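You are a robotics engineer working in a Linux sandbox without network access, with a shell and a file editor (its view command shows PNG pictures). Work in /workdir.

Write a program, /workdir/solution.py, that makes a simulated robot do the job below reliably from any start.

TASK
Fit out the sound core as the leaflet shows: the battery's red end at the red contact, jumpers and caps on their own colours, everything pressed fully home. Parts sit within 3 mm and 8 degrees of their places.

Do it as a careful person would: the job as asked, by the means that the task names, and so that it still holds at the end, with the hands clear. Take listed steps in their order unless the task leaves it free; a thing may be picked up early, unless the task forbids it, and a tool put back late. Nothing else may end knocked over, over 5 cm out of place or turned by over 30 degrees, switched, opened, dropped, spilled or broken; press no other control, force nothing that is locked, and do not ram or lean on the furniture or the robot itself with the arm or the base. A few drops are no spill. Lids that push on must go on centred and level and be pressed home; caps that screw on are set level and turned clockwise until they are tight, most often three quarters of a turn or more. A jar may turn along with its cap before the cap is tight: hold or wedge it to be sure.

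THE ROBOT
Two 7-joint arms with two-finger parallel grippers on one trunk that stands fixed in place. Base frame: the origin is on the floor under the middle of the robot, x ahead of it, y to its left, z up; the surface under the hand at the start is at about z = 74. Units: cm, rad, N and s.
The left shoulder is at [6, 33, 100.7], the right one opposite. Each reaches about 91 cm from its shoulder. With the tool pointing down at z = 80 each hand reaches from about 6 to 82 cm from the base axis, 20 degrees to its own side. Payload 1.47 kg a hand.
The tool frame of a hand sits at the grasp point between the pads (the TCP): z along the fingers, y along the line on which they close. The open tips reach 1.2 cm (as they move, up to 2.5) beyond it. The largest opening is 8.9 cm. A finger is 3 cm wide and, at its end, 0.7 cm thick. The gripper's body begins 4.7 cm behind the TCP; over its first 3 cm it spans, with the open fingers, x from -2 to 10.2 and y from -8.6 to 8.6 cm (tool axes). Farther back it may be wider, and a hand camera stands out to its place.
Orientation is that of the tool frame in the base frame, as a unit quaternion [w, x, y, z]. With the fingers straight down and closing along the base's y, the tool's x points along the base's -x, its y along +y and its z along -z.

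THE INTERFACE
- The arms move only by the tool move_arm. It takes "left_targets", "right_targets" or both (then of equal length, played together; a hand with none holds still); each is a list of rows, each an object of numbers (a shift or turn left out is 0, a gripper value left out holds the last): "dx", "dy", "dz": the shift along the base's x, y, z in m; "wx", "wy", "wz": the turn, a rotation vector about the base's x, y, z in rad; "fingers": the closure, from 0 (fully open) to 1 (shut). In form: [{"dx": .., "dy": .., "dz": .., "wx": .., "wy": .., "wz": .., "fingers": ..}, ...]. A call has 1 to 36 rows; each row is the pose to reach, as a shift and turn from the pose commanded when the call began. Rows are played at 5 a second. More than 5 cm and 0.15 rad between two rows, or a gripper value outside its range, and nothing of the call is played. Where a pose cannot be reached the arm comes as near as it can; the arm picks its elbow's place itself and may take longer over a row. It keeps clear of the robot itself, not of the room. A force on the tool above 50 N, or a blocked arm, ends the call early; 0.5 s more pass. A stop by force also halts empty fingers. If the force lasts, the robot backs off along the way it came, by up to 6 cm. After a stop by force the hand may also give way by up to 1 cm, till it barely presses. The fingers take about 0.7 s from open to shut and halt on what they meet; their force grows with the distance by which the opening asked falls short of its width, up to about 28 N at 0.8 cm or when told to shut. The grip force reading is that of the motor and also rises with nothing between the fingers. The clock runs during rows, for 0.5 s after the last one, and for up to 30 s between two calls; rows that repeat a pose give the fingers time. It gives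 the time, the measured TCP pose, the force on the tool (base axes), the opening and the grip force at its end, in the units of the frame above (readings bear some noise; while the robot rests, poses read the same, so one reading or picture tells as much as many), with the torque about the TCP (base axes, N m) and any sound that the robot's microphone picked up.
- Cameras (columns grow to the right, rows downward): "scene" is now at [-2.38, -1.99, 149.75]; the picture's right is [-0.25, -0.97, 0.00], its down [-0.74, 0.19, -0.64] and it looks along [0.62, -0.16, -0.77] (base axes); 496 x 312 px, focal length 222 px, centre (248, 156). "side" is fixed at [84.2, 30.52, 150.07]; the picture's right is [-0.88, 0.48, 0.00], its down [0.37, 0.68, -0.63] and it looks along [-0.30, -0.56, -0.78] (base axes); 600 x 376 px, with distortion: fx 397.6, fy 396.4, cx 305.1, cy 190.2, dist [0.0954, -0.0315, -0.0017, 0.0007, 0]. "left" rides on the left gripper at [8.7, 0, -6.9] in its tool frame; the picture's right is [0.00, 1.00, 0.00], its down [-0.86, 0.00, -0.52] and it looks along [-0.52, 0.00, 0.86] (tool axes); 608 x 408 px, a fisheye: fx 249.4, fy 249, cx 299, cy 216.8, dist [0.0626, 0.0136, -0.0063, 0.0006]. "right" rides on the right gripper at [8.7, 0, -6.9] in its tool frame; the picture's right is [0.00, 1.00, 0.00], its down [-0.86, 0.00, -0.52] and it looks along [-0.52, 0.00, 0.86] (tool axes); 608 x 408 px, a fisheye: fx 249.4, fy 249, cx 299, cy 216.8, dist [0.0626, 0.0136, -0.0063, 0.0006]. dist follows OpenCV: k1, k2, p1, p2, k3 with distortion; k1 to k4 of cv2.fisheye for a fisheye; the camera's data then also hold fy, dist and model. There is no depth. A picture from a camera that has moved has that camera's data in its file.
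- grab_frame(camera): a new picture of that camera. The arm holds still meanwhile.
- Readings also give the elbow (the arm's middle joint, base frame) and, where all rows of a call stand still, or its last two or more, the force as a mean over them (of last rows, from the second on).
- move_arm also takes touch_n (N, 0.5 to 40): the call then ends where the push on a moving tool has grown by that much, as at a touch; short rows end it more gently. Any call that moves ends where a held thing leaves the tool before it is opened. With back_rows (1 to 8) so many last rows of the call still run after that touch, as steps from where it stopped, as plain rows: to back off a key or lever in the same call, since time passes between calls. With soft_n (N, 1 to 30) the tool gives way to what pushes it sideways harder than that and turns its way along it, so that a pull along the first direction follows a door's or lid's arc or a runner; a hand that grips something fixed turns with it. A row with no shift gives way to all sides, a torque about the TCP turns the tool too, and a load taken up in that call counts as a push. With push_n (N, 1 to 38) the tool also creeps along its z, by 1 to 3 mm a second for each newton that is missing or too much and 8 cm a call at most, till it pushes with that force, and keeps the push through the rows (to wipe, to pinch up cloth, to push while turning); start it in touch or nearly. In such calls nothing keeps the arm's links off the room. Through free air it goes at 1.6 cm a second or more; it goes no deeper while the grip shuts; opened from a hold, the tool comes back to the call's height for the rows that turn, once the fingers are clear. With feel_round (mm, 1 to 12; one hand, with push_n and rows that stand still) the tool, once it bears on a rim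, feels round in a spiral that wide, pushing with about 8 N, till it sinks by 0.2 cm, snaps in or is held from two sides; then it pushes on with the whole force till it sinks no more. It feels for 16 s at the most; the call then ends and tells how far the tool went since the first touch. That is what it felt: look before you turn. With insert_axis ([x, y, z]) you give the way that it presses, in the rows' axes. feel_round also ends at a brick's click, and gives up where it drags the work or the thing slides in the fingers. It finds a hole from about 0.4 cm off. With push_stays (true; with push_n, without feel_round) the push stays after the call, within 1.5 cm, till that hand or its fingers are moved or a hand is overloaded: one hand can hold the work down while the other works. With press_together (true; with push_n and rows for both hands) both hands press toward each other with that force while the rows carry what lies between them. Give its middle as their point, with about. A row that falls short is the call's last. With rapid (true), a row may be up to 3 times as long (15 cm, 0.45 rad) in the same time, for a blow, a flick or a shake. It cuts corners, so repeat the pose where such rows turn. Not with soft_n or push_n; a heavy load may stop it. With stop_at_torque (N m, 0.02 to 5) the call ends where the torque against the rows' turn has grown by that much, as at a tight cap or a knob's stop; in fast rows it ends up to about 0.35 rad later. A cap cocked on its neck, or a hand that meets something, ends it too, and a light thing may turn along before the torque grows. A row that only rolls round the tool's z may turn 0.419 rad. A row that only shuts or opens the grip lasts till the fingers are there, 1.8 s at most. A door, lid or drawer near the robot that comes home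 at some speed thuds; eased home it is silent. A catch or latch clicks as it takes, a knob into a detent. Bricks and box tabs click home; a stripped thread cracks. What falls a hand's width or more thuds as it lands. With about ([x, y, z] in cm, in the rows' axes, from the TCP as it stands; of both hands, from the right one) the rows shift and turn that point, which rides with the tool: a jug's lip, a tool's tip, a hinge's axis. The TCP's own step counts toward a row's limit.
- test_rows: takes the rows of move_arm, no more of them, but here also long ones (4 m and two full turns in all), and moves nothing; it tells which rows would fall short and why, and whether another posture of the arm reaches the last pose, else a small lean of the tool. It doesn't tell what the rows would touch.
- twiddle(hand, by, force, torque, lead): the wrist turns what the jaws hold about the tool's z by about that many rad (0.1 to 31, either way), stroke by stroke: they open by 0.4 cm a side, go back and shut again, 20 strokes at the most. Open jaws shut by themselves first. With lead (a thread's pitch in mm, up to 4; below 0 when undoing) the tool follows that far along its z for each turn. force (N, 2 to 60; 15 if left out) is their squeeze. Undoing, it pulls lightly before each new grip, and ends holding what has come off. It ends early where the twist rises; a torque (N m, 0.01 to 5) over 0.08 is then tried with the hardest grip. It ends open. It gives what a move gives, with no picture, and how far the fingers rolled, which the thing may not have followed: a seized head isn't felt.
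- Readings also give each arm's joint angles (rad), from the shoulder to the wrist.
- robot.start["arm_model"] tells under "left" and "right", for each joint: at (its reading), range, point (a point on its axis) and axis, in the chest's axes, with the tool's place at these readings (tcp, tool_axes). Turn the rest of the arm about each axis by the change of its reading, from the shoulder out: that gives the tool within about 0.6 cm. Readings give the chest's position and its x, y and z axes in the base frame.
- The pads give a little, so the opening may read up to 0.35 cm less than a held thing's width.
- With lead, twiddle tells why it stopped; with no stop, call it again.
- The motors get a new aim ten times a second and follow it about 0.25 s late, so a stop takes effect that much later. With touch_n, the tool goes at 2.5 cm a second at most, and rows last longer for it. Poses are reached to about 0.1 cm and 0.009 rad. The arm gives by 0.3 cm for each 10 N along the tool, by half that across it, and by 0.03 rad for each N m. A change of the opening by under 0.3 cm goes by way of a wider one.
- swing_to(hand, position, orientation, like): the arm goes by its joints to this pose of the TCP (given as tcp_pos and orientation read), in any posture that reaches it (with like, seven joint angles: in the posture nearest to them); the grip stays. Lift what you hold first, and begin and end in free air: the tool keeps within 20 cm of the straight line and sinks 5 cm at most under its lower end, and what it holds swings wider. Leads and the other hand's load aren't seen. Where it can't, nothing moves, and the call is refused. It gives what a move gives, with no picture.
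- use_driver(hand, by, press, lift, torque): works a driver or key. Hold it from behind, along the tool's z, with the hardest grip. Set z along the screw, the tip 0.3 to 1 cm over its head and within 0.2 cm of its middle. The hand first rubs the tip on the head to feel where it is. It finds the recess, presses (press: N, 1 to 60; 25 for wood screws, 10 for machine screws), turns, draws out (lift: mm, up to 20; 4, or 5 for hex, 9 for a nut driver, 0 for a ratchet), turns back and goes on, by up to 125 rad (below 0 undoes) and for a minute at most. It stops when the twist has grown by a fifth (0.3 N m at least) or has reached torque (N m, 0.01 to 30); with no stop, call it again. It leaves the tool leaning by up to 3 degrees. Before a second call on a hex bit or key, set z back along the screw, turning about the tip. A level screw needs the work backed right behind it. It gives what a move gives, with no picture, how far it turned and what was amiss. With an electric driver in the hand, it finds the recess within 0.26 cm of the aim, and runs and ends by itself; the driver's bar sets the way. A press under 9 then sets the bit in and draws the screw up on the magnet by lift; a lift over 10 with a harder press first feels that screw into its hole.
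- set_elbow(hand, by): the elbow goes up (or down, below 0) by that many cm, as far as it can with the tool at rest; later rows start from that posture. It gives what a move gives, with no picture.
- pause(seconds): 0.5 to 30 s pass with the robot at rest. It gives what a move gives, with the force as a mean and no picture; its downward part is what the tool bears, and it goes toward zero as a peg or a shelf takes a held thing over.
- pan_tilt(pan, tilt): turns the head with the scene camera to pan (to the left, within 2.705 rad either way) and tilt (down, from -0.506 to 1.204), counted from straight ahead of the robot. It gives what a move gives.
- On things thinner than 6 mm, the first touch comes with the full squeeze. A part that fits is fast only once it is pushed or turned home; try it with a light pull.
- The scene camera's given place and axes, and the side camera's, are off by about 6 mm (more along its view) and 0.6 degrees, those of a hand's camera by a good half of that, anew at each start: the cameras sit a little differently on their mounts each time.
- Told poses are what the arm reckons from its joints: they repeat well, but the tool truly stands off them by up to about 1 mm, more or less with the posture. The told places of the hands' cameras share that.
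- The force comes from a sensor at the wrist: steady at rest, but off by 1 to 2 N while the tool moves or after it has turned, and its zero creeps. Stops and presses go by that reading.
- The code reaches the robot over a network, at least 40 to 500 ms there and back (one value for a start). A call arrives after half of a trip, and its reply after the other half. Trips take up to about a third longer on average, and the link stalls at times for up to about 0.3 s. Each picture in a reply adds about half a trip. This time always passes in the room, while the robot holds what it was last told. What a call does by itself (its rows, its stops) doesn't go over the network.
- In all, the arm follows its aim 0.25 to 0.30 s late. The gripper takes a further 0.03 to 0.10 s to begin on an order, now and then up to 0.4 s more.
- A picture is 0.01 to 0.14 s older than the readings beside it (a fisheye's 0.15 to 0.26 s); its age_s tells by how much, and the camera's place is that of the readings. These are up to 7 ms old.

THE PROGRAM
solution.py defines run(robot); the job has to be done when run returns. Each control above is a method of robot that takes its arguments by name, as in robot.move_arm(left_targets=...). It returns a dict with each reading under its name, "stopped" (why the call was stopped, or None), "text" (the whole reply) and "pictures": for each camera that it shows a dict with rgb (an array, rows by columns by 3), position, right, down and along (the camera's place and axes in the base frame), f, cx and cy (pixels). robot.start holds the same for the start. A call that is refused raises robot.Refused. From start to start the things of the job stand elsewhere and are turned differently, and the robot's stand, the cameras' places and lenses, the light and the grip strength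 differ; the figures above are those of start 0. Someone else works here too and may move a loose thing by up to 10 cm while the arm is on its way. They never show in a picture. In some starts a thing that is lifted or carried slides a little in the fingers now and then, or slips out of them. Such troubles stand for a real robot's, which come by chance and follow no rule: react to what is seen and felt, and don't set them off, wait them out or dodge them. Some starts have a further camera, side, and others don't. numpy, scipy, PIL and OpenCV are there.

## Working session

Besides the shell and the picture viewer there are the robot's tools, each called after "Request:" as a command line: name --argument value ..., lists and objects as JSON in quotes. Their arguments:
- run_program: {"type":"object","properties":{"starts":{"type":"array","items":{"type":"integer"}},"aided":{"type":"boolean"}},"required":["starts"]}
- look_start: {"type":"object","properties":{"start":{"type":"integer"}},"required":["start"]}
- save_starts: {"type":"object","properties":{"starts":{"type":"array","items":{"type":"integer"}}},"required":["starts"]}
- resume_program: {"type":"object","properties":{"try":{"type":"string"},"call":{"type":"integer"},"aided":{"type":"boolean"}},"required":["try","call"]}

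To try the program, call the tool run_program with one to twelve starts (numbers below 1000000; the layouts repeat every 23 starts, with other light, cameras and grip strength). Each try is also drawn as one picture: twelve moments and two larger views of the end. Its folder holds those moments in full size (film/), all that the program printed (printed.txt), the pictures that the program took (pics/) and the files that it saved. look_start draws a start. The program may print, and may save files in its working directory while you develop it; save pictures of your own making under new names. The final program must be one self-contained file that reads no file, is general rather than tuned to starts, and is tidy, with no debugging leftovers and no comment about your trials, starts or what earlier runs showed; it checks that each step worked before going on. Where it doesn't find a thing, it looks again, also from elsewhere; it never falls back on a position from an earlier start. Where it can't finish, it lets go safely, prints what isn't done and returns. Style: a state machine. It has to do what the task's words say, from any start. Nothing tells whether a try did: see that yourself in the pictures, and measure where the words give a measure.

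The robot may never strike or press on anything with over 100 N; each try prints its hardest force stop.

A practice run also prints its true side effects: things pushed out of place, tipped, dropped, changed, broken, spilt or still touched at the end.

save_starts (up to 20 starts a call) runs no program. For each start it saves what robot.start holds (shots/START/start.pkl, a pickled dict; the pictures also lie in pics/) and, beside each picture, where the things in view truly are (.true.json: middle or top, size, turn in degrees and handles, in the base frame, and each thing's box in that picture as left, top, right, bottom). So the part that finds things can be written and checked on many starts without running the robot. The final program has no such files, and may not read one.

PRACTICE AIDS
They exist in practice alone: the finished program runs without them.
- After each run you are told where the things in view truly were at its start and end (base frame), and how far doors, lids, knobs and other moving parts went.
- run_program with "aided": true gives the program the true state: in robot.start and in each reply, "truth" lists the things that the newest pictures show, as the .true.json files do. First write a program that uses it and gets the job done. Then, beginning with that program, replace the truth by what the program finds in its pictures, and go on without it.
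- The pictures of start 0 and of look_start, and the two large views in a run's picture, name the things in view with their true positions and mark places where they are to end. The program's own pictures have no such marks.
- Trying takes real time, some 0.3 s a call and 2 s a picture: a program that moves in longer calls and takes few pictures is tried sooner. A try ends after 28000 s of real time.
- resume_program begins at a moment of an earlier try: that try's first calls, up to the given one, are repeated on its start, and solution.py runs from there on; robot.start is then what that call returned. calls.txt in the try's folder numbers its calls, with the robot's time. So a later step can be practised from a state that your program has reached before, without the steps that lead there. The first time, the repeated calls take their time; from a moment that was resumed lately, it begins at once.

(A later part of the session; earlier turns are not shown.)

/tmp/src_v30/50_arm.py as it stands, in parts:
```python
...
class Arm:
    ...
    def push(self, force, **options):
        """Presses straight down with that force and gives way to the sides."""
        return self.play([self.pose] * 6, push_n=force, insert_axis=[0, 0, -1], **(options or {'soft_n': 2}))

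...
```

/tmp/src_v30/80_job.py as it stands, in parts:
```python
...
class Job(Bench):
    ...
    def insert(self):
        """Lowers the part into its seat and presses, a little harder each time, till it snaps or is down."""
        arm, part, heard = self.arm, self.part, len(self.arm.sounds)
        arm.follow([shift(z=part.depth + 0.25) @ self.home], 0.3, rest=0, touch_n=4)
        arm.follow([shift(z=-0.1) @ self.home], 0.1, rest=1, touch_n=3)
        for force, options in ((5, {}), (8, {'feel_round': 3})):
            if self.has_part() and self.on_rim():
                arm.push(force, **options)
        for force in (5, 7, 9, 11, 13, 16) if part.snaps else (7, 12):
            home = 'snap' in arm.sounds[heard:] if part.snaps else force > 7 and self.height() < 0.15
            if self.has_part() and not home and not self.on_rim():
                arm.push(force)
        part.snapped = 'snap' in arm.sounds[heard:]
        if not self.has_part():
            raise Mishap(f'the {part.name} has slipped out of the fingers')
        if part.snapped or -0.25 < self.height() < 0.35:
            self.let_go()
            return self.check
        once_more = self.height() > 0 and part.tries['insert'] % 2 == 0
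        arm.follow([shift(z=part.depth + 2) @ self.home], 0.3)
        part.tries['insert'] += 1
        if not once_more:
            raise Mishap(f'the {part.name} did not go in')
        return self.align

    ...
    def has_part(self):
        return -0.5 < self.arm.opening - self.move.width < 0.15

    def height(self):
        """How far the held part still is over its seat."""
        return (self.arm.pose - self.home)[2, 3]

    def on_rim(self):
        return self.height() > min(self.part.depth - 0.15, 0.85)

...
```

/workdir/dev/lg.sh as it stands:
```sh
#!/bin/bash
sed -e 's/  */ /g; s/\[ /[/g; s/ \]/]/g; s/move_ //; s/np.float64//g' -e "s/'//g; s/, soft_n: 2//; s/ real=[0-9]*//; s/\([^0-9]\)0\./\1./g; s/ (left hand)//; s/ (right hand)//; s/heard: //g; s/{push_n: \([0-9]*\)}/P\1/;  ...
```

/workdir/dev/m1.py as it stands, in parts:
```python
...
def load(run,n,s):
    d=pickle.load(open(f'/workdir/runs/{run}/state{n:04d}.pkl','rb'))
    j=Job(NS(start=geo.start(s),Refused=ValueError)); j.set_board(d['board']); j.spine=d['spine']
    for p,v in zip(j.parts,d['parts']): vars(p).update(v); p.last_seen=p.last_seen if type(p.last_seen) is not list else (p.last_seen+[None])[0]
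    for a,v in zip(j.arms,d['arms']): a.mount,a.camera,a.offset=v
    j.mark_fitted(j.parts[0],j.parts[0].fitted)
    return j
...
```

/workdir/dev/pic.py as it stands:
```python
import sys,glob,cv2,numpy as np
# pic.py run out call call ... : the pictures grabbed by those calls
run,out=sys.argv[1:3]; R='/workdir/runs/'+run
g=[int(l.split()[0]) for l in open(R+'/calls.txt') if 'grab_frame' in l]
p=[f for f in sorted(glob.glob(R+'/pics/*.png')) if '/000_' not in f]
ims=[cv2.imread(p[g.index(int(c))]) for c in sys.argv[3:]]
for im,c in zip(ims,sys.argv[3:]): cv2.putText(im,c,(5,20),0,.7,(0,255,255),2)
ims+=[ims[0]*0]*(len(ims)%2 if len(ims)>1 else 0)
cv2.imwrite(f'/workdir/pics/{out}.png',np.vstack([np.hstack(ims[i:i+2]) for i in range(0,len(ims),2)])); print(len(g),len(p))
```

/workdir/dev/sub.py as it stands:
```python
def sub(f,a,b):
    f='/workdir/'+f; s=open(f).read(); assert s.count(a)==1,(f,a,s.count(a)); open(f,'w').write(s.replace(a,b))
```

Request:
run_program --starts '[44,46,49,50,53,54,56,58,59,64,68,47]'

```text
start 44: the program ran to its end; ended at 611 s after 324 calls; force stops 0; side effects: none; picture: runs/031_start44/film.png
truly, at the start (base frame, cm): speaker middle [58.0, 27.0, 76.4], turned -5.0 degrees; lens block middle [54.0, -24.8, 76.4], turned 52.0 degrees; copper light module middle [75.9, -40.4, 75.2], turned 99.0 degrees; purple crystal middle [49.8, -13.3, 75.3], turned -79.0 degrees; crystal cage middle [72.7, -5.7, 77.0], turned -69.0 degrees; green battery middle [50.0, 21.0, 74.9], turned -98.0 degrees; battery clip middle [73.2, 8.0, 76.2], turned -57.0 degrees; battery clip middle [55.9, 9.7, 76.2], turned -28.0 degrees; sound card middle [48.8, 2.4, 74.9], turned 117.0 degrees; red jumper middle [79.3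, 18.9, 75.0], turned 111.0 degrees; white jumper middle [77.1, 0.8, 76.1], turned -13.0 degrees; cutoff pin middle [54.3, -32.2, 76.1], turned 84.0 degrees; switch block middle [68.4, -35.8, 76.2], turned 69.0 degrees; orange button cap middle [66.6, -30.6, 75.7], turned -80.0 degrees; blue button cap middle [51.7, -42.1, 74.6], turned -175.0 degrees; core spine middle [65.8, -5.2, 76.2], turned -90.0 degrees
truly, at the end (base frame, cm): speaker middle [65.9, 8.5, 77.0], turned -90.0 degrees; lens block middle [65.9, -19.4, 77.0], turned 90.0 degrees; copper light module middle [65.9, -17.2, 76.9], turned -91.0 degrees; purple crystal middle [65.9, -13.8, 77.0], turned -31.0 degrees; crystal cage middle [65.9, -13.8, 77.7], turned 31.0 degrees; green battery middle [65.9, 4.0, 76.6], turned -90.0 degrees; battery clip middle [65.9, 5.9, 76.8], turned 90.0 degrees; battery clip middle [65.9, 2.1, 76.8], turned -90.0 degrees; sound card middle [65.9, -2.6, 76.7], turned -90.0 degrees; red jumper middle [65.9, -1.2, 78.0], turned 90.0 degrees; white jumper middle [65.9, -4.0, 78.0], turned -90.0 degrees; cutoff pin middle [65.9, -6.4, 77.2], turned -112.0 degrees; switch block middle [65.9, -9.8, 76.9], turned -90.0 degrees; orange button cap middle [65.9, -8.7, 77.9], turned 9.0 degrees; blue button cap middle [65.9, -10.9, 77.9], turned -71.0 degrees

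start 46: the program ran to its end; ended at 713 s after 347 calls; force stops 0; side effects: none; picture: runs/031_start46/film.png
truly, at the start (base frame, cm): speaker middle [75.2, -5.6, 75.3], turned 176.0 degrees; lens block middle [46.7, -36.6, 75.3], turned 171.0 degrees; copper light module middle [46.9, -14.6, 75.2], turned 40.0 degrees; purple crystal middle [67.4, -32.9, 76.4], turned 143.0 degrees; crystal cage middle [46.1, -51.0, 75.9], turned -4.0 degrees; green battery middle [61.4, 13.0, 76.0], turned 36.0 degrees; battery clip middle [47.2, -3.1, 75.1], turned 143.0 degrees; battery clip middle [47.4, 10.2, 74.5], turned -112.0 degrees; sound card middle [51.1, -22.2, 76.0], turned 131.0 degrees; red jumper middle [66.6, 3.9, 76.1], turned -84.0 degrees; white jumper middle [65.8, 1.1, 76.1], turned -95.0 degrees; cutoff pin middle [69.7, -42.4, 76.1], turned -91.0 degrees; switch block middle [47.4, -43.0, 75.8], turned 50.0 degrees; orange button cap middle [42.8, -32.6, 74.6], turned 133.0 degrees; blue button cap middle [63.0, -34.2, 75.7], turned -140.0 degrees; core spine middle [60.8, -15.2, 76.2], turned -90.0 degrees
truly, at the end (base frame, cm): speaker middle [60.8, -1.4, 77.0], turned 91.0 degrees; lens block middle [60.9, -29.4, 77.0], turned -90.0 degrees; copper light module middle [61.0, -27.1, 76.9], turned 90.0 degrees; purple crystal middle [60.9, -23.8, 77.0], turned -152.0 degrees; crystal cage middle [60.9, -23.8, 77.7], turned 91.0 degrees; green battery middle [60.8, -6.0, 76.6], turned -90.0 degrees; battery clip middle [60.8, -4.1, 76.8], turned 91.0 degrees; battery clip middle [60.8, -7.9, 76.8], turned -89.0 degrees; sound card middle [60.8, -12.6, 76.7], turned -90.0 degrees; red jumper middle [60.8, -11.2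, 78.0], turned -89.0 degrees; white jumper middle [60.8, -14.0, 78.0], turned -90.0 degrees; cutoff pin middle [60.9, -16.4, 77.0], turned 133.0 degrees; switch block middle [60.9, -19.8, 76.9], turned -89.0 degrees; orange button cap middle [60.9, -18.7, 77.9], turned 119.0 degrees; blue button cap middle [60.9, -20.9, 77.9], turned -52.0 degrees

start 49: the program ran to its end; ended at 883 s after 400 calls; force stops 0; side effects: none; picture: runs/031_start49/film.png
truly, at the start (base frame, cm): speaker middle [50.2, 43.3, 76.4], turned 34.0 degrees; lens block middle [45.7, -14.8, 75.3], turned -19.0 degrees; copper light module middle [46.5, -0.5, 75.0], turned 170.0 degrees; purple crystal middle [57.4, -28.8, 75.3], turned 4.0 degrees; crystal cage middle [54.0, -22.0, 77.0], turned -38.0 degrees; green battery middle [44.9, 37.5, 74.9], turned -166.0 degrees; battery clip middle [75.3, 32.6, 75.1], turned -10.0 degrees; battery clip middle [47.1, 2.1, 75.4], turned 117.0 degrees; sound card middle [74.1, 38.9, 75.7], turned 19.0 degrees; red jumper middle [60.5, 36.3, 76.1], turned -14.0 degrees; white jumper middle [60.5, 32.4, 76.1], turned 155.0 degrees; cutoff pin middle [65.8, -20.7, 76.1], turned 25.0 degrees; switch block middle [62.8, -25.7, 75.8], turned -90.0 degrees; orange button cap middle [56.4, -8.5, 75.7], turned -164.0 degrees; blue button cap middle [40.2, -18.1, 74.6], turned 53.0 degrees
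truly, at the end (base frame, cm): speaker middle [60.9, 23.5, 77.0], turned -90.0 degrees; lens block middle [60.9, -4.4, 77.0], turned -90.0 degrees; copper light module middle [60.9, -2.2, 76.9], turned 90.0 degrees; purple crystal middle [60.9, 1.2, 77.0], turned 93.0 degrees; crystal cage middle [60.9, 1.1, 77.7], turned 31.0 degrees; green battery middle [60.9, 18.9, 76.6], turned -90.0 degrees; battery clip middle [60.9, 17.0, 76.8], turned -90.0 degrees; battery clip middle [60.9, 20.8, 76.8], turned -90.0 degrees; sound card middle [60.9, 12.3, 76.7], turned -90.0 degrees; red jumper middle [60.9, 13.7, 78.0], turned -90.0 degrees; white jumper middle [60.9, 10.9, 78.0], turned 90.0 degrees; cutoff pin middle [60.9, 8.5, 77.1], turned 98.0 degrees; switch block middle [60.9, 5.1, 76.9], turned -90.0 degrees; orange button cap middle [60.9, 6.2, 77.9], turned -104.0 degrees; blue button cap middle [60.9, 4.0, 77.9], turned 23.0 degrees

start 50: the program ran to its end; ended at 1022 s after 474 calls; force stops 0; side effects: none; picture: runs/031_start50/film.png
truly, at the start (base frame, cm): speaker middle [52.4, 5.7, 76.4], turned -72.0 degrees; lens block middle [66.9, -37.7, 75.3], turned -172.0 degrees; copper light module middle [50.1, -27.9, 76.3], turned -104.0 degrees; purple crystal middle [62.8, -26.5, 76.4], turned -15.0 degrees; crystal cage middle [45.2, -20.8, 75.4], turned -88.0 degrees; green battery middle [48.5, 9.6, 75.9], turned -174.0 degrees; battery clip middle [72.5, 37.9, 75.1], turned 95.0 degrees; battery clip middle [54.6, 33.2, 76.2], turned 112.0 degrees; sound card middle [75.0, 17.1, 75.4], turned 110.0 degrees; red jumper middle [72.7, 10.6, 76.1], turned -20.0 degrees; white jumper middle [74.8, 8.0, 74.6],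 turned 55.0 degrees; cutoff pin middle [53.7, -15.6, 76.1], turned 171.0 degrees; switch block middle [74.7, -1.6, 75.6], turned -70.0 degrees; orange button cap middle [55.7, -24.5, 75.7], turned 61.0 degrees; blue button cap middle [65.9, -32.6, 75.7], turned 110.0 degrees; core spine middle [60.8, -0.2, 76.2], turned -90.0 degrees
truly, at the end (base frame, cm): speaker middle [60.8, 13.5, 77.0], turned -90.0 degrees; lens block middle [61.0, -14.4, 77.0], turned -90.0 degrees; copper light module middle [60.9, -12.1, 76.9], turned -90.0 degrees; purple crystal middle [61.0, -8.9, 77.0], turned 90.0 degrees; crystal cage middle [60.9, -8.8, 77.7], turned 91.0 degrees; green battery middle [60.8, 9.0, 76.6], turned -89.0 degrees; battery clip middle [60.8, 7.1, 76.8], turned 90.0 degrees; battery clip middle [60.8, 10.9, 76.8], turned 90.0 degrees; sound card middle [60.8, 2.4, 76.7], turned -90.0 degrees; red jumper middle [60.8, 3.8, 78.0], turned -90.0 degrees; white jumper middle [60.9, 1.0, 78.0], turned 90.0 degrees; cutoff pin middle [60.9, -1.4, 77.1], turned 170.0 degrees; switch block middle [60.9, -4.8, 76.9], turned -90.0 degrees; orange button cap middle [60.9, -3.7, 77.9], turned -153.0 degrees; blue button cap middle [60.9, -5.9, 77.9], turned -160.0 degrees
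Mishap: the left hand did not get to its goal (stopped in row 16 (left hand): the held thing left the tool).
Mishap: the white jumper did not go in.
Mishap: the right hand did not get to its goal (stopped in row 9 (right hand): the held thing left the tool).
Mishap: the right hand did not get to its goal (stopped in row 5 (right hand): the held thing left the tool).

start 53: the program ran to its end; ended at 745 s after 352 calls; force stops 0; side effects: none; picture: runs/031_start53/film.png
truly, at the start (base frame, cm): speaker middle [65.9, 27.6, 75.3], turned 104.0 degrees; lens block middle [54.3, -48.5, 75.3], turned -168.0 degrees; copper light module middle [60.6, -46.7, 75.2], turned -175.0 degrees; purple crystal middle [65.0, -27.2, 76.4], turned 43.0 degrees; crystal cage middle [73.5, -45.8, 75.9], turned -157.0 degrees; green battery middle [46.8, 8.8, 74.9], turned 75.0 degrees; battery clip middle [68.8, 16.0, 76.2], turned 70.0 degrees; battery clip middle [63.8, 8.5, 76.2], turned -141.0 degrees; sound card middle [61.0, -36.2, 76.0], turned 0.0 degrees; red jumper middle [70.4, 4.7, 76.1], turned 77.0 degrees; white jumper middle [72.4, -6.6, 76.1], turned -148.0 degrees; cutoff pin middle [75.1, -30.3, 75.0], turned 148.0 degrees; switch block middle [45.3, -2.7, 75.1], turned 120.0 degrees; orange button cap middle [56.8, -29.1, 75.7], turned -80.0 degrees; blue button cap middle [48.9, -39.2, 75.7], turned -11.0 degrees
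truly, at the end (base frame, cm): speaker middle [60.9, 3.6, 77.0], turned 91.0 degrees; lens block middle [60.9, -24.3, 77.0], turned -90.0 degrees; copper light module middle [60.9, -22.1, 76.9], turned -90.0 degrees; purple crystal middle [60.9, -18.8, 77.0], turned 152.0 degrees; crystal cage middle [60.9, -18.8, 77.7], turned -90.0 degrees; green battery middle [60.9, -1.0, 76.6], turned -89.0 degrees; battery clip middle [60.9, -2.9, 76.8], turned -90.0 degrees; battery clip middle [60.9, 0.9, 76.8], turned 90.0 degrees; sound card middle [60.9, -7.6, 76.7], turned -90.0 degrees; red jumper middle [60.9, -6.2, 78.0], turned 91.0 degrees; white jumper middle [60.9, -9.0, 78.0], turned -90.0 degrees; cutoff pin middle [60.9, -11.4, 77.0], turned 13.0 degrees; switch block middle [60.9, -14.8, 76.9], turned -90.0 degrees; orange button cap middle [60.9, -13.7, 77.9], turned 9.0 degrees; blue button cap middle [60.9, -15.9, 77.9], turned 95.0 degrees
Mishap: the fingers did not get hold of the battery.

start 54: the program ran to its end; ended at 807 s after 371 calls; force stops 0; side effects: none; picture: runs/031_start54/film.png
truly, at the start (base frame, cm): speaker middle [65.6, 24.1, 75.3], turned 100.0 degrees; lens block middle [55.4, -34.1, 76.4], turned 91.0 degrees; copper light module middle [72.1, -22.7, 76.3], turned -170.0 degrees; purple crystal middle [61.7, -32.5, 76.4], turned 2.0 degrees; crystal cage middle [72.6, -45.6, 77.0], turned -93.0 degrees; green battery middle [45.5, 10.4, 74.9], turned -147.0 degrees; battery clip middle [50.3, -1.6, 76.2], turned -19.0 degrees; battery clip middle [60.3, 11.1, 76.2], turned 136.0 degrees; sound card middle [66.8, -12.3, 76.0], turned -104.0 degrees; red jumper middle [68.7, 8.3, 76.1],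 turned 169.0 degrees; white jumper middle [68.3, -5.4, 76.1], turned -74.0 degrees; cutoff pin middle [71.8, 7.4, 76.1], turned 122.0 degrees; switch block middle [74.1, 2.4, 75.8], turned -137.0 degrees; orange button cap middle [51.1, -33.3, 75.7], turned -9.0 degrees; blue button cap middle [45.6, -42.1, 74.6], turned 150.0 degrees; core spine middle [60.8, -15.2, 76.2], turned -90.0 degrees
truly, at the end (base frame, cm): speaker middle [60.8, -1.4, 77.0], turned 90.0 degrees; lens block middle [60.9, -29.3, 77.0], turned -90.0 degrees; copper light module middle [60.9, -27.1, 76.9], turned -90.0 degrees; purple crystal middle [60.9, -23.7, 77.0], turned 30.0 degrees; crystal cage middle [60.9, -23.8, 77.7], turned -29.0 degrees; green battery middle [60.8, -6.0, 76.6], turned -89.0 degrees; battery clip middle [60.8, -7.9, 76.8], turned -90.0 degrees; battery clip middle [60.8, -4.1, 76.8], turned 90.0 degrees; sound card middle [60.9, -12.6, 76.7], turned -90.0 degrees; red jumper middle [60.8, -11.2, 78.0], turned 90.0 degrees; white jumper middle [60.9, -14.0, 78.0], turned -90.0 degrees; cutoff pin middle [60.9, -16.4, 77.0], turned 16.0 degrees; switch block middle [60.9, -19.8, 76.9], turned -89.0 degrees; orange button cap middle [60.9, -18.7, 77.9], turned 81.0 degrees; blue button cap middle [60.9, -20.9, 77.9], turned 107.0 degrees
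Mishap: the right hand did not get to its goal (stopped in row 15 (right hand): the held thing left the tool).

start 56: the program ran to its end; ended at 753 s after 346 calls; force stops 0; side effects: none; picture: runs/031_start56/film.png
truly, at the start (base frame, cm): speaker middle [65.3, 32.0, 76.4], turned -136.0 degrees; lens block middle [62.6, -18.4, 76.4], turned -134.0 degrees; copper light module middle [54.1, 8.0, 76.3], turned 151.0 degrees; purple crystal middle [50.9, -39.1, 75.3], turned 151.0 degrees; crystal cage middle [59.1, -23.0, 77.0], turned 80.0 degrees; green battery middle [54.3, 19.6, 76.0], turned 71.0 degrees; battery clip middle [69.7, 6.1, 76.2], turned -41.0 degrees; battery clip middle [47.6, 26.2, 75.4], turned -47.0 degrees; sound card middle [71.2, 23.9, 76.0], turned -161.0 degrees; red jumper middle [73.9, 32.4, 75.0], turned -96.0 degrees; white jumper middle [64.6, 15.5, 76.1], turned 17.0 degrees; cutoff pin middle [71.9, 1.1, 76.1], turned -137.0 degrees; switch block middle [70.6, -38.5, 75.1], turned 134.0 degrees; orange button cap middle [53.4, -10.1, 75.7], turned 41.0 degrees; blue button cap middle [54.9, -27.1, 75.7], turned -24.0 degrees; core spine middle [60.8, -0.2, 76.2], turned -90.0 degrees
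truly, at the end (base frame, cm): speaker middle [60.9, 13.6, 77.0], turned 90.0 degrees; lens block middle [60.9, -14.3, 77.0], turned -91.0 degrees; copper light module middle [60.9, -12.1, 76.9], turned -90.0 degrees; purple crystal middle [60.9, -8.7, 77.0], turned -91.0 degrees; crystal cage middle [60.9, -8.8, 77.7], turned 150.0 degrees; green battery middle [60.9, 9.0, 76.6], turned -90.0 degrees; battery clip middle [60.9, 7.1, 76.8], turned -91.0 degrees; battery clip middle [60.9, 10.9, 76.8], turned 90.0 degrees; sound card middle [60.9, 2.4, 76.7], turned -90.0 degrees; red jumper middle [60.9, 3.8, 78.0], turned -90.0 degrees; white jumper middle [60.9, 1.0, 78.0], turned -90.0 degrees; cutoff pin middle [60.9, -1.4, 77.1], turned 146.0 degrees; switch block middle [60.9, -4.8, 76.9], turned -90.0 degrees; orange button cap middle [60.9, -3.7, 77.9], turned -5.0 degrees; blue button cap middle [60.9, -5.9, 77.9], turned 65.0 degrees
Mishap: the fingers did not get hold of the red jumper.

start 58: the program ran to its end; ended at 869 s after 389 calls; force stops 0; side effects: none; picture: runs/031_start58/film.png
truly, at the start (base frame, cm): speaker middle [51.0, 1.0, 76.4], turned -163.0 degrees; lens block middle [55.8, 3.0, 76.4], turned 58.0 degrees; copper light module middle [55.2, -20.6, 76.3], turned 129.0 degrees; purple crystal middle [49.0, -7.2, 76.4], turned -72.0 degrees; crystal cage middle [59.8, -20.1, 77.0], turned -17.0 degrees; green battery middle [47.2, 18.6, 74.9], turned -89.0 degrees; battery clip middle [55.4, 9.5, 76.2], turned -125.0 degrees; battery clip middle [51.9, 20.1, 76.2], turned -59.0 degrees; sound card middle [56.7, 34.9, 75.7], turned -59.0 degrees; red jumper middle [66.5, 18.4, 76.1], turned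 -132.0 degrees; white jumper middle [72.4, 11.4, 76.1], turned 47.0 degrees; cutoff pin middle [72.2, -14.6, 76.1], turned -33.0 degrees; switch block middle [70.6, -19.4, 76.2], turned -108.0 degrees; orange button cap middle [34.6, -17.7, 74.6], turned -150.0 degrees; blue button cap middle [60.8, -39.7, 74.6], turned 20.0 degrees; core spine middle [60.8, -0.2, 76.2], turned -90.0 degrees
truly, at the end (base frame, cm): speaker middle [60.8, 13.6, 77.0], turned 90.0 degrees; lens block middle [60.9, -14.3, 77.0], turned 90.0 degrees; copper light module middle [61.0, -12.1, 76.9], turned -90.0 degrees; purple crystal middle [60.9, -8.8, 77.0], turned -148.0 degrees; crystal cage middle [60.9, -8.8, 77.7], turned 31.0 degrees; green battery middle [60.8, 9.0, 76.6], turned -89.0 degrees; battery clip middle [60.8, 10.9, 76.8], turned 90.0 degrees; battery clip middle [60.8, 7.1, 76.8], turned -90.0 degrees; sound card middle [60.8, 2.4, 76.7], turned -90.0 degrees; red jumper middle [60.8, 3.8, 78.0], turned -89.0 degrees; white jumper middle [60.9, 1.0, 78.0], turned -90.0 degrees; cutoff pin middle [60.9, -1.4, 77.1], turned -98.0 degrees; switch block middle [60.9, -4.8, 76.9], turned -89.0 degrees; orange button cap middle [60.9, -3.7, 77.9], turned 179.0 degrees; blue button cap middle [60.9, -5.9, 77.9], turned 112.0 degrees
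Mishap: the left hand did not get to its goal (stopped in row 14 (left hand): the held thing left the tool).
Mishap: the right hand did not get to its goal (stopped in row 2 (right hand): the held thing left the tool).

start 59: the program ran to its end; ended at 727 s after 362 calls; force stops 0; side effects: none; picture: runs/031_start59/film.png
truly, at the start (base frame, cm): speaker middle [75.0, -0.6, 74.6], turned 91.0 degrees; lens block middle [48.9, -41.3, 76.4], turned -27.0 degrees; copper light module middle [49.7, -51.8, 75.0], turned -135.0 degrees; purple crystal middle [72.1, -8.8, 76.4], turned 171.0 degrees; crystal cage middle [72.0, -52.5, 75.9], turned 90.0 degrees; green battery middle [45.1, 8.0, 74.9], turned 155.0 degrees; battery clip middle [61.8, 22.5, 75.1], turned 92.0 degrees; battery clip middle [45.6, -19.3, 75.1], turned 132.0 degrees; sound card middle [73.4, -28.4, 75.9], turned -13.0 degrees; red jumper middle [68.8, 4.5, 76.1], turned -126.0 degrees; white jumper middle [67.6, -7.5, 76.1], turned 47.0 degrees; cutoff pin middle [70.3, 11.1, 76.1], turned 171.0 degrees; switch block middle [72.5, -17.7, 76.2], turned 32.0 degrees; orange button cap middle [41.7, -33.3, 74.6], turned 119.0 degrees; blue button cap middle [54.6, -52.1, 74.6], turned -70.0 degrees; core spine middle [60.8, -15.2, 76.2], turned -90.0 degrees
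truly, at the end (base frame, cm): speaker middle [60.9, -1.4, 77.0], turned -90.0 degrees; lens block middle [60.9, -29.3, 77.0], turned 90.0 degrees; copper light module middle [60.9, -27.1, 76.9], turned 90.0 degrees; purple crystal middle [60.9, -23.8, 77.0], turned -150.0 degrees; crystal cage middle [60.9, -23.8, 77.7], turned -149.0 degrees; green battery middle [60.9, -6.0, 76.6], turned -90.0 degrees; battery clip middle [60.8, -4.1, 76.8], turned 90.0 degrees; battery clip middle [60.9, -7.9, 76.8], turned 90.0 degrees; sound card middle [60.9, -12.6, 76.7], turned -90.0 degrees; red jumper middle [60.9, -11.2, 78.0], turned -90.0 degrees; white jumper middle [60.9, -14.0, 78.0], turned 90.0 degrees; cutoff pin middle [60.9, -16.4, 77.0], turned 51.0 degrees; switch block middle [60.9, -19.8, 76.9], turned -90.0 degrees; orange button cap middle [60.9, -18.7, 77.9], turned 104.0 degrees; blue button cap middle [60.9, -20.9, 77.9], turned 34.0 degrees

start 64: the program ran to its end; ended at 988 s after 412 calls; force stops 0; side effects: none; picture: runs/031_start64/film.png
truly, at the start (base frame, cm): speaker middle [75.3, -15.6, 76.4], turned 108.0 degrees; lens block middle [76.4, -36.9, 76.4], turned 38.0 degrees; copper light module middle [49.1, -36.6, 75.2], turned 149.0 degrees; purple crystal middle [60.5, -52.6, 75.3], turned 62.0 degrees; crystal cage middle [49.4, -24.4, 75.9], turned 11.0 degrees; green battery middle [44.9, 9.0, 74.9], turned -74.0 degrees; battery clip middle [55.2, 17.7, 76.2], turned -64.0 degrees; battery clip middle [79.4, 10.4, 75.3], turned 77.0 degrees; sound card middle [56.6, -2.6, 76.0], turned -3.0 degrees; red jumper middle [76.2, 4.5, 76.1], turned -72.0 degrees; white jumper middle [80.6, -0.3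, 75.0], turned -21.0 degrees; cutoff pin middle [72.7, -36.6, 76.1], turned -96.0 degrees; switch block middle [52.1, -44.4, 75.5], turned 97.0 degrees; orange button cap middle [57.2, -28.8, 75.7], turned -85.0 degrees; blue button cap middle [69.8, -40.5, 75.7], turned -134.0 degrees; core spine middle [65.8, -15.2, 76.2], turned -90.0 degrees
truly, at the end (base frame, cm): speaker middle [65.8, -1.4, 77.0], turned 90.0 degrees; lens block middle [65.9, -29.3, 77.0], turned 90.0 degrees; copper light module middle [65.9, -27.1, 76.9], turned -90.0 degrees; purple crystal middle [65.9, -23.8, 77.0], turned 168.0 degrees; crystal cage middle [65.9, -23.8, 77.7], turned 148.0 degrees; green battery middle [65.9, -6.0, 76.6], turned -89.0 degrees; battery clip middle [65.9, -7.9, 76.8], turned -90.0 degrees; battery clip middle [65.9, -4.1, 76.8], turned -90.0 degrees; sound card middle [65.9, -12.6, 76.7], turned -90.0 degrees; red jumper middle [65.9, -11.2, 78.0], turned -90.0 degrees; white jumper middle [65.9, -14.0, 78.0], turned -90.0 degrees; cutoff pin middle [65.9, -16.4, 77.0], turned -80.0 degrees; switch block middle [65.9, -19.8, 76.9], turned -90.0 degrees; orange button cap middle [65.9, -18.7, 77.9], turned 16.0 degrees; blue button cap middle [65.9, -20.9, 77.9], turned -31.0 degrees
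Mishap: the left hand did not get to its goal (stopped in row 15 (left hand): the held thing left the tool).
Mishap: the fingers did not get hold of the switch block.
Mishap: the right hand did not get to its goal (stopped in row 7 (right hand): the held thing left the tool).

start 68: the program ran to its end; ended at 658 s after 325 calls; force stops 0; side effects: none; picture: runs/031_start68/film.png
truly, at the start (base frame, cm): speaker middle [70.3, -0.9, 76.4], turned 94.0 degrees; lens block middle [69.8, -36.5, 76.4], turned 102.0 degrees; copper light module middle [53.2, -35.7, 76.3], turned 12.0 degrees; purple crystal middle [49.2, -23.2, 76.4], turned 86.0 degrees; crystal cage middle [53.6, -22.3, 77.0], turned -53.0 degrees; green battery middle [50.3, 11.7, 76.0], turned 160.0 degrees; battery clip middle [67.9, 2.4, 76.2], turned -114.0 degrees; battery clip middle [46.9, 4.0, 75.1], turned -103.0 degrees; sound card middle [46.1, -10.5, 74.9], turned -135.0 degrees; red jumper middle [57.0, -0.3, 76.1], turned -63.0 degrees; white jumper middle [62.5, -2.0, 76.1], turned 42.0 degrees; cutoff pin middle [61.9, -52.6, 76.1], turned 75.0 degrees; switch block middle [75.7, -51.6, 75.1], turned -109.0 degrees; orange button cap middle [41.5, -47.0, 74.6], turned 29.0 degrees; blue button cap middle [51.0, -48.7, 75.7], turned 100.0 degrees; core spine middle [60.8, -20.2, 76.2], turned -90.0 degrees
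truly, at the end (base frame, cm): speaker middle [60.8, -6.4, 77.0], turned 91.0 degrees; lens block middle [60.9, -34.4, 77.0], turned 90.0 degrees; copper light module middle [60.9, -32.2, 76.9], turned 90.0 degrees; purple crystal middle [60.9, -28.8, 77.0], turned 151.0 degrees; crystal cage middle [60.9, -28.8, 77.7], turned -149.0 degrees; green battery middle [60.8, -11.0, 76.7], turned -90.0 degrees; battery clip middle [60.8, -9.1, 76.8], turned -90.0 degrees; battery clip middle [60.8, -12.9, 76.8], turned -90.0 degrees; sound card middle [60.9, -17.6, 76.7], turned -90.0 degrees; red jumper middle [60.9, -16.2, 78.0], turned -90.0 degrees; white jumper middle [60.9, -19.0, 78.0], turned 90.0 degrees; cutoff pin middle [60.9, -21.4, 77.1], turned 76.0 degrees; switch block middle [60.9, -24.8, 76.9], turned -90.0 degrees; orange button cap middle [60.9, -23.7, 77.9], turned 133.0 degrees; blue button cap middle [60.9, -25.9, 77.9], turned -155.0 degrees

start 47: the program ran to its end; ended at 862 s after 370 calls; force stops 0; side effects: none; picture: runs/031_start47/film.png
truly, at the start (base frame, cm): speaker middle [62.0, 26.3, 75.3], turned -175.0 degrees; lens block middle [53.0, -27.1, 76.4], turned -141.0 degrees; copper light module middle [67.2, -47.0, 75.2], turned 149.0 degrees; purple crystal middle [74.4, -30.6, 75.3], turned -129.0 degrees; crystal cage middle [66.7, -34.1, 77.0], turned -134.0 degrees; green battery middle [61.1, 14.5, 76.0], turned -151.0 degrees; battery clip middle [70.3, -1.4, 76.2], turned 167.0 degrees; battery clip middle [74.3, 26.0, 75.4], turned 142.0 degrees; sound card middle [48.2, -15.5, 75.9], turned -20.0 degrees; red jumper middle [76.0, 9.5, 74.6], turned -21.0 degrees; white jumper middle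 [68.1, 8.5, 76.1], turned 104.0 degrees; cutoff pin middle [54.7, -2.1, 76.1], turned 96.0 degrees; switch block middle [45.8, -44.0, 75.1], turned 15.0 degrees; orange button cap middle [46.8, -33.7, 74.6], turned 24.0 degrees; blue button cap middle [57.9, -42.4, 75.7], turned -109.0 degrees; core spine middle [60.8, -10.2, 76.2], turned -90.0 degrees
truly, at the end (base frame, cm): speaker middle [60.8, 3.6, 77.0], turned -90.0 degrees; lens block middle [60.9, -24.3, 77.0], turned -90.0 degrees; copper light module middle [60.9, -22.1, 76.9], turned -90.0 degrees; purple crystal middle [60.9, -18.8, 77.0], turned 152.0 degrees; crystal cage middle [60.9, -18.8, 77.7], turned -30.0 degrees; green battery middle [60.8, -1.0, 76.6], turned -89.0 degrees; battery clip middle [60.8, -2.9, 76.8], turned 90.0 degrees; battery clip middle [60.8, 0.9, 76.8], turned -89.0 degrees; sound card middle [60.9, -7.6, 76.7], turned -90.0 degrees; red jumper middle [60.9, -6.2, 78.0], turned -90.0 degrees; white jumper middle [60.9, -9.0, 78.0], turned 91.0 degrees; cutoff pin middle [60.9, -11.4, 77.2], turned 112.0 degrees; switch block middle [60.9, -14.8, 76.9], turned -90.0 degrees; orange button cap middle [60.9, -13.7, 77.9], turned 115.0 degrees; blue button cap middle [60.9, -15.9, 77.9], turned -3.0 degrees
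```

View /workdir/runs/031_start64/film.png

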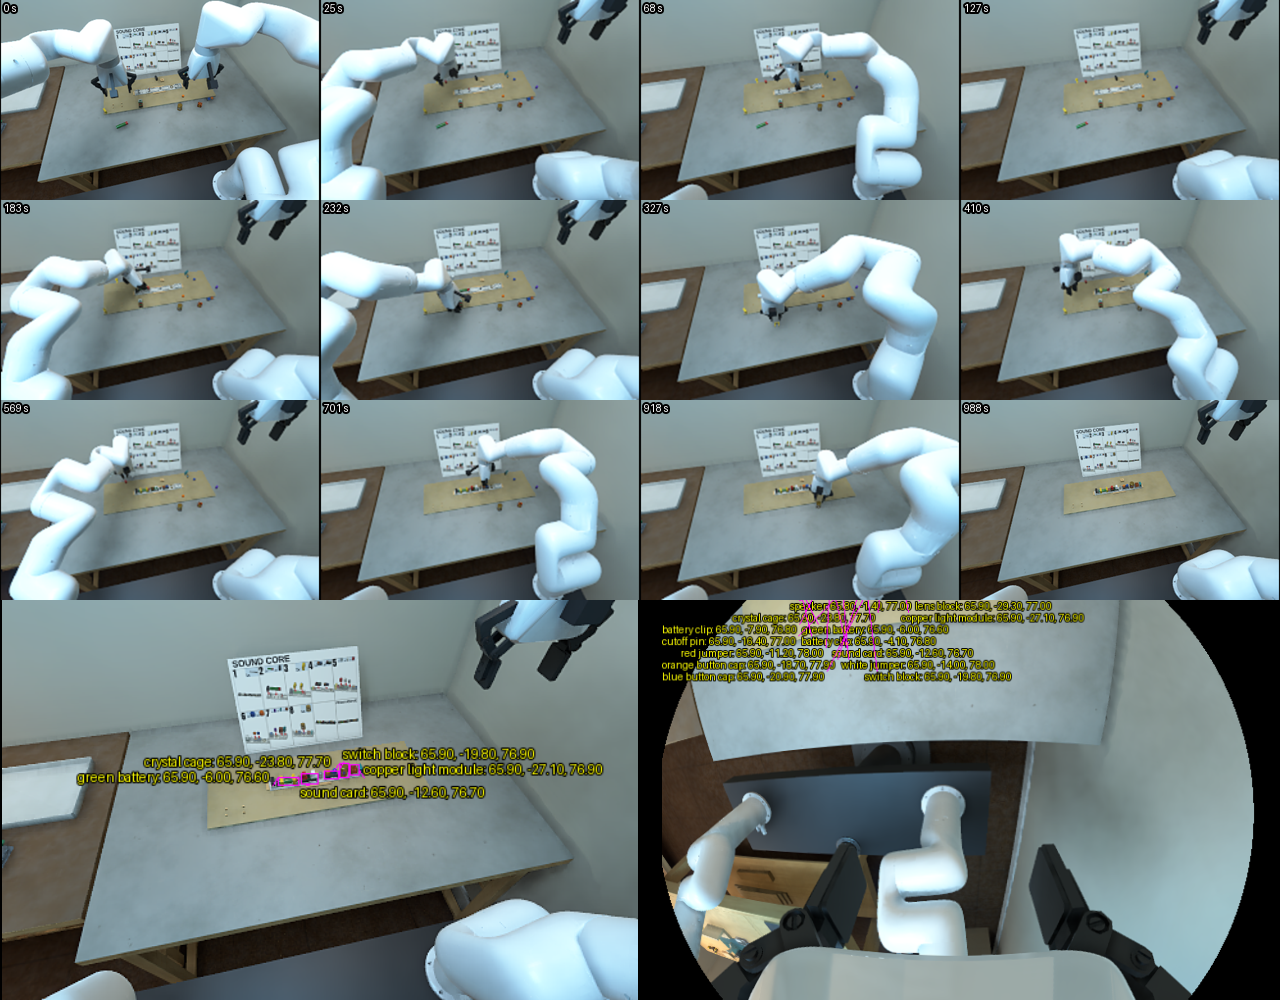

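```bash
cd /workdir/runs; ls 029_start57/state02[78]* 029_start61/state02[02]*; grep -h -A7 "^insert \[cutoff pin\]" 029_start57/log.txt 029_start61/log.txt 029_start40/log.txt 029_start25/log.txt | bash ../dev/lg.sh | cut -c1-120; python -c "
import json,glob
print(json.load(open(sorted(glob.glob('/workdir/shots/0/pics/*.true.json'))[0]))['things'][0])"
```

```text
029_start57/state0281.pkl
029_start61/state0201.pkl
029_start61/state0226.pkl
insert [cutoff pin] #297 t=747
 #298 T4 F [-.4 .4 .2] o 1.4 rel [.05 .04 1.15] .3d 
 #299 T3 F [.3 -.6 -.3] o 1.4 rel [. .05 .7] .3d TOUCH
 #300 P5 F [-1.6 -1.3 4.5] o 1.4 rel [. .07 .57] .3d 
 #301 P7 F [-1. -1.4 6.1] o 1.4 rel [-.01 .06 .47] .2d 
 #302 P9 F [-2. -.6 6.3] o 1.4 rel [-.01 .09 .16] .3d snap
 #303 G F [-.1 -.2 .3] o 1.96 rel [-.01 .1 .12] .3d 
check [cutoff pin] #303 t=760
--
insert [cutoff pin] #217 t=499
 #218 T4 F [. .1 -.1] o 1.4 rel [-.01 .02 1.11] .4d 
 #219 T3 F [. . .9] o 1.4 rel [-.01 . .72] .3d TOUCH
 #220 P5 F [-2. 1.3 4.5] o 1.4 rel [-.01 . .68] .3d 
 #221 P7 F [-1.1 .3 5.7] o 1.4 rel [-.01 . .51] .5d 
 #222 P9 F [-.2 -.4 6.1] o 1.4 rel [-.02 -.01 .17] .5d snap
 #223 G F [-.2 -.1 .6] o 1.96 rel [-.04 -.02 .17] .5d 
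check [cutoff pin] #223 t=511
--
insert [cutoff pin] #271 t=603
 #272 T4 F [.3 .1 .1] o 1.36 rel [.05 .06 1.18] .3d 
 #273 T3 F [.4 .3 -1.1] o 1.36 rel [.01 .01 .55] .3d TOUCH
 #274 P5 F [-1.1 -1. 4.5] o 1.36 rel [.03 .05 .46] .5d 
 #275 P7 F [-1.3 -.4 5.7] o 1.36 rel [.01 .05 .39] .6d 
 #276 P9 F [-.8 -.4 6.5] o 1.36 rel [.02 .03 -.04] .6d snap
 #277 G F [.3 .2 -.1] o 1.95 rel [.02 .04 -.04] .3d 
check [cutoff pin] #277 t=614
--
insert [cutoff pin] #251 t=485
 #252 T4 F [.4 -.1 -.1] o 1.4 rel [.05 .06 1.21] .3d 
 #253 T3 F [.2 -.1 -.6] o 1.4 rel [-.06 .03 .61] .3d TOUCH
 #254 P5 F [. .6 3.8] o 1.4 rel [-.04 .06 .47] .3d 
 #255 P7 F [-2.1 2. 7.4] o 1.4 rel [-.03 .05 .39] .3d 
 #256 P9 F [-.2 .7 6.2] o 1.4 rel [-.06 .05 .19] .1d 
 #257 P11 F [-2.5 1.8 11.5] o 1.4 rel [-.05 .06 -.04] .1d snap
 #258 G F [. -.1 .4] o 1.96 rel [-.06 .05 -.04] .1d 
{'name': 'speaker', 'centre': [75.2, -5.6, 75.3], 'size': [1.2, 2.6, 2.6], 'yaw': 176.0, 'tilt': 0, 'foot_top_z': [74.0, 76.6], 'box': [208, 268, 226, 283]}
```

```bash
cd /workdir; python - <<'E'
import sys; sys.path.insert(0,'dev')
from sub import sub
sub('src/80_job.py','''            if self.has_part() and not home and not self.on_rim():
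                arm.push(force)
''','''            if self.has_part() and not home and not self.on_rim():
                arm.push(force)
                if 'snap' in arm.sounds[heard:] and self.height() > 0.12:
                    arm.push(force)  # a tight part snaps a little before it is all the way down
''')
E
python dev/build.py resume=029_start57:281 STOP=9; cd runs/031_start64; awk '{t=$2; if (t-p>12) print; p=t}' calls.txt | tail -12; grep grab calls.txt | tail -32 | awk '{printf "%s@%s ",$1,$2}'
```

```text
47 127.4 s move_arm
260@645.1 271@666.0 273@672.5 279@686.1 288@703.8 297@726.2 303@740.0 314@761.3 316@767.7 322@782.3 329@795.3 332@803.6 339@819.9 346@834.4 348@839.7 354@852.6 361@866.7 363@873.6 371@889.0 374@899.0 377@909.1 379@918.6 386@934.4 392@945.2 394@949.2 396@951.6 398@956.3 400@958.7 402@962.1 406@972.6 408@978.0 410@980.5 
```

Request:
resume_program --try "029_start57" --call 281

```text
start 57: the program ran to its end; ended at 767 s after 27 calls; force stops 0; side effects: none; picture: runs/032_start57/film.png
truly, at the start (base frame, cm): speaker middle [71.9, -3.8, 76.4], turned -98.0 degrees; lens block middle [71.3, -42.5, 76.4], turned 2.0 degrees; copper light module middle [53.9, -18.3, 76.3], turned 8.0 degrees; purple crystal middle [43.6, -25.4, 75.3], turned 7.0 degrees; crystal cage middle [75.8, -13.9, 75.4], turned 90.0 degrees; green battery middle [60.7, 18.3, 76.0], turned 154.0 degrees; battery clip middle [50.7, -11.6, 76.2], turned -28.0 degrees; battery clip middle [49.2, 25.8, 75.4], turned 48.0 degrees; sound card middle [75.9, 15.0, 74.9], turned -149.0 degrees; red jumper middle [72.5, 21.6, 76.1], turned 17.0 degrees; white jumper middle [75.1, 6.0, 74.6], turned 116.0 degrees; cutoff pin middle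 [76.2, -40.0, 75.0], turned -17.0 degrees; switch block middle [57.3, 9.7, 76.2], turned -170.0 degrees; orange button cap middle [58.6, -27.9, 75.7], turned -81.0 degrees; blue button cap middle [66.1, -40.5, 75.7], turned -106.0 degrees; core spine middle [60.8, -10.2, 76.2], turned -90.0 degrees
truly, at the end (base frame, cm): speaker middle [60.8, 3.7, 77.0], turned -90.0 degrees; lens block middle [71.3, -42.5, 76.4], turned 2.0 degrees; copper light module middle [53.9, -18.3, 76.3], turned 8.0 degrees; purple crystal middle [43.6, -25.4, 75.3], turned 7.0 degrees; crystal cage middle [75.8, -13.9, 75.4], turned 90.0 degrees; green battery middle [60.8, -0.9, 76.6], turned -90.0 degrees; battery clip middle [60.8, -2.8, 76.8], turned -90.0 degrees; battery clip middle [60.8, 1.0, 76.8], turned 90.0 degrees; sound card middle [60.8, -7.5, 76.7], turned -90.0 degrees; red jumper middle [60.8, -6.1, 78.0], turned 90.0 degrees; white jumper middle [60.8, -8.9, 78.0], turned -90.0 degrees; cutoff pin middle [60.8, -11.3, 77.1], turned -138.0 degrees; switch block middle [60.8, -14.7, 76.9], turned -90.0 degrees; orange button cap middle [58.6, -27.9, 75.7], turned -81.0 degrees; blue button cap middle [66.1, -40.5, 75.7], turned -106.0 degrees; core spine middle [60.8, -10.1, 76.2], turned -90.0 degrees
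Not done: the orange cap is not fitted.
Not done: the blue cap is not fitted.
Not done: the crystal is not fitted.
Not done: the light module is not fitted.
Not done: the lens is not fitted.
Not done: the cage is not fitted.
```

```bash
cd /workdir/runs; bash ../dev/lg.sh 032_start57/log.txt | tail -14 | cut -c1-120; python ../dev/pic.py 031_start64 a 316 322 332 339 346 348; python - <<'E'
import cv2,numpy as np
a=cv2.imread('/workdir/pics/a.png')
c=[cv2.resize(a[y+90:y+330,x+180:x+420],None,fx=1.8,fy=1.8,interpolation=cv2.INTER_CUBIC) for y in (0,408,816) for x in (0,608)]
cv2.imwrite('/workdir/pics/b.png',np.vstack([np.hstack(c[:3]),np.hstack(c[3:])]))
E
```

```text
 #297 hold q.24 slide .01 [.01 -.03 .01]
 spine a.68 [-.03 .01 -.01] [.1 .2 -.2]
insert [cutoff pin] #297 t=746
 #298 T4 F [.4 -.2 -.1] o 1.4 rel [-.06 . 1.14] .3d 
 #299 T3 F [. -.3 .2] o 1.4 rel [-.03 -.03 .69] .3d TOUCH
 #300 P5 F [-.8 -.8 5.1] o 1.4 rel [-.03 . .55] .2d 
 #301 P7 F [-1.9 -1.2 6.1] o 1.4 rel [-.03 .01 .5] .2d 
 #302 P9 F [.4 .2 5.7] o 1.4 rel [-.03 -.02 .16] .4d snap
 #303 P9 F [-.7 -.7 8.4] o 1.4 rel [-.02 .01 .06] .3d 
 #304 G F [-.2 -.2 -.2] o 1.96 rel [-.02 . .06] .3d 
check [cutoff pin] #304 t=761
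 spine a.60 [-.06 .04 .] [.1 .2 -.1]
 #308 seated q.29 h.17
END 308 cpu=5
93 93
```

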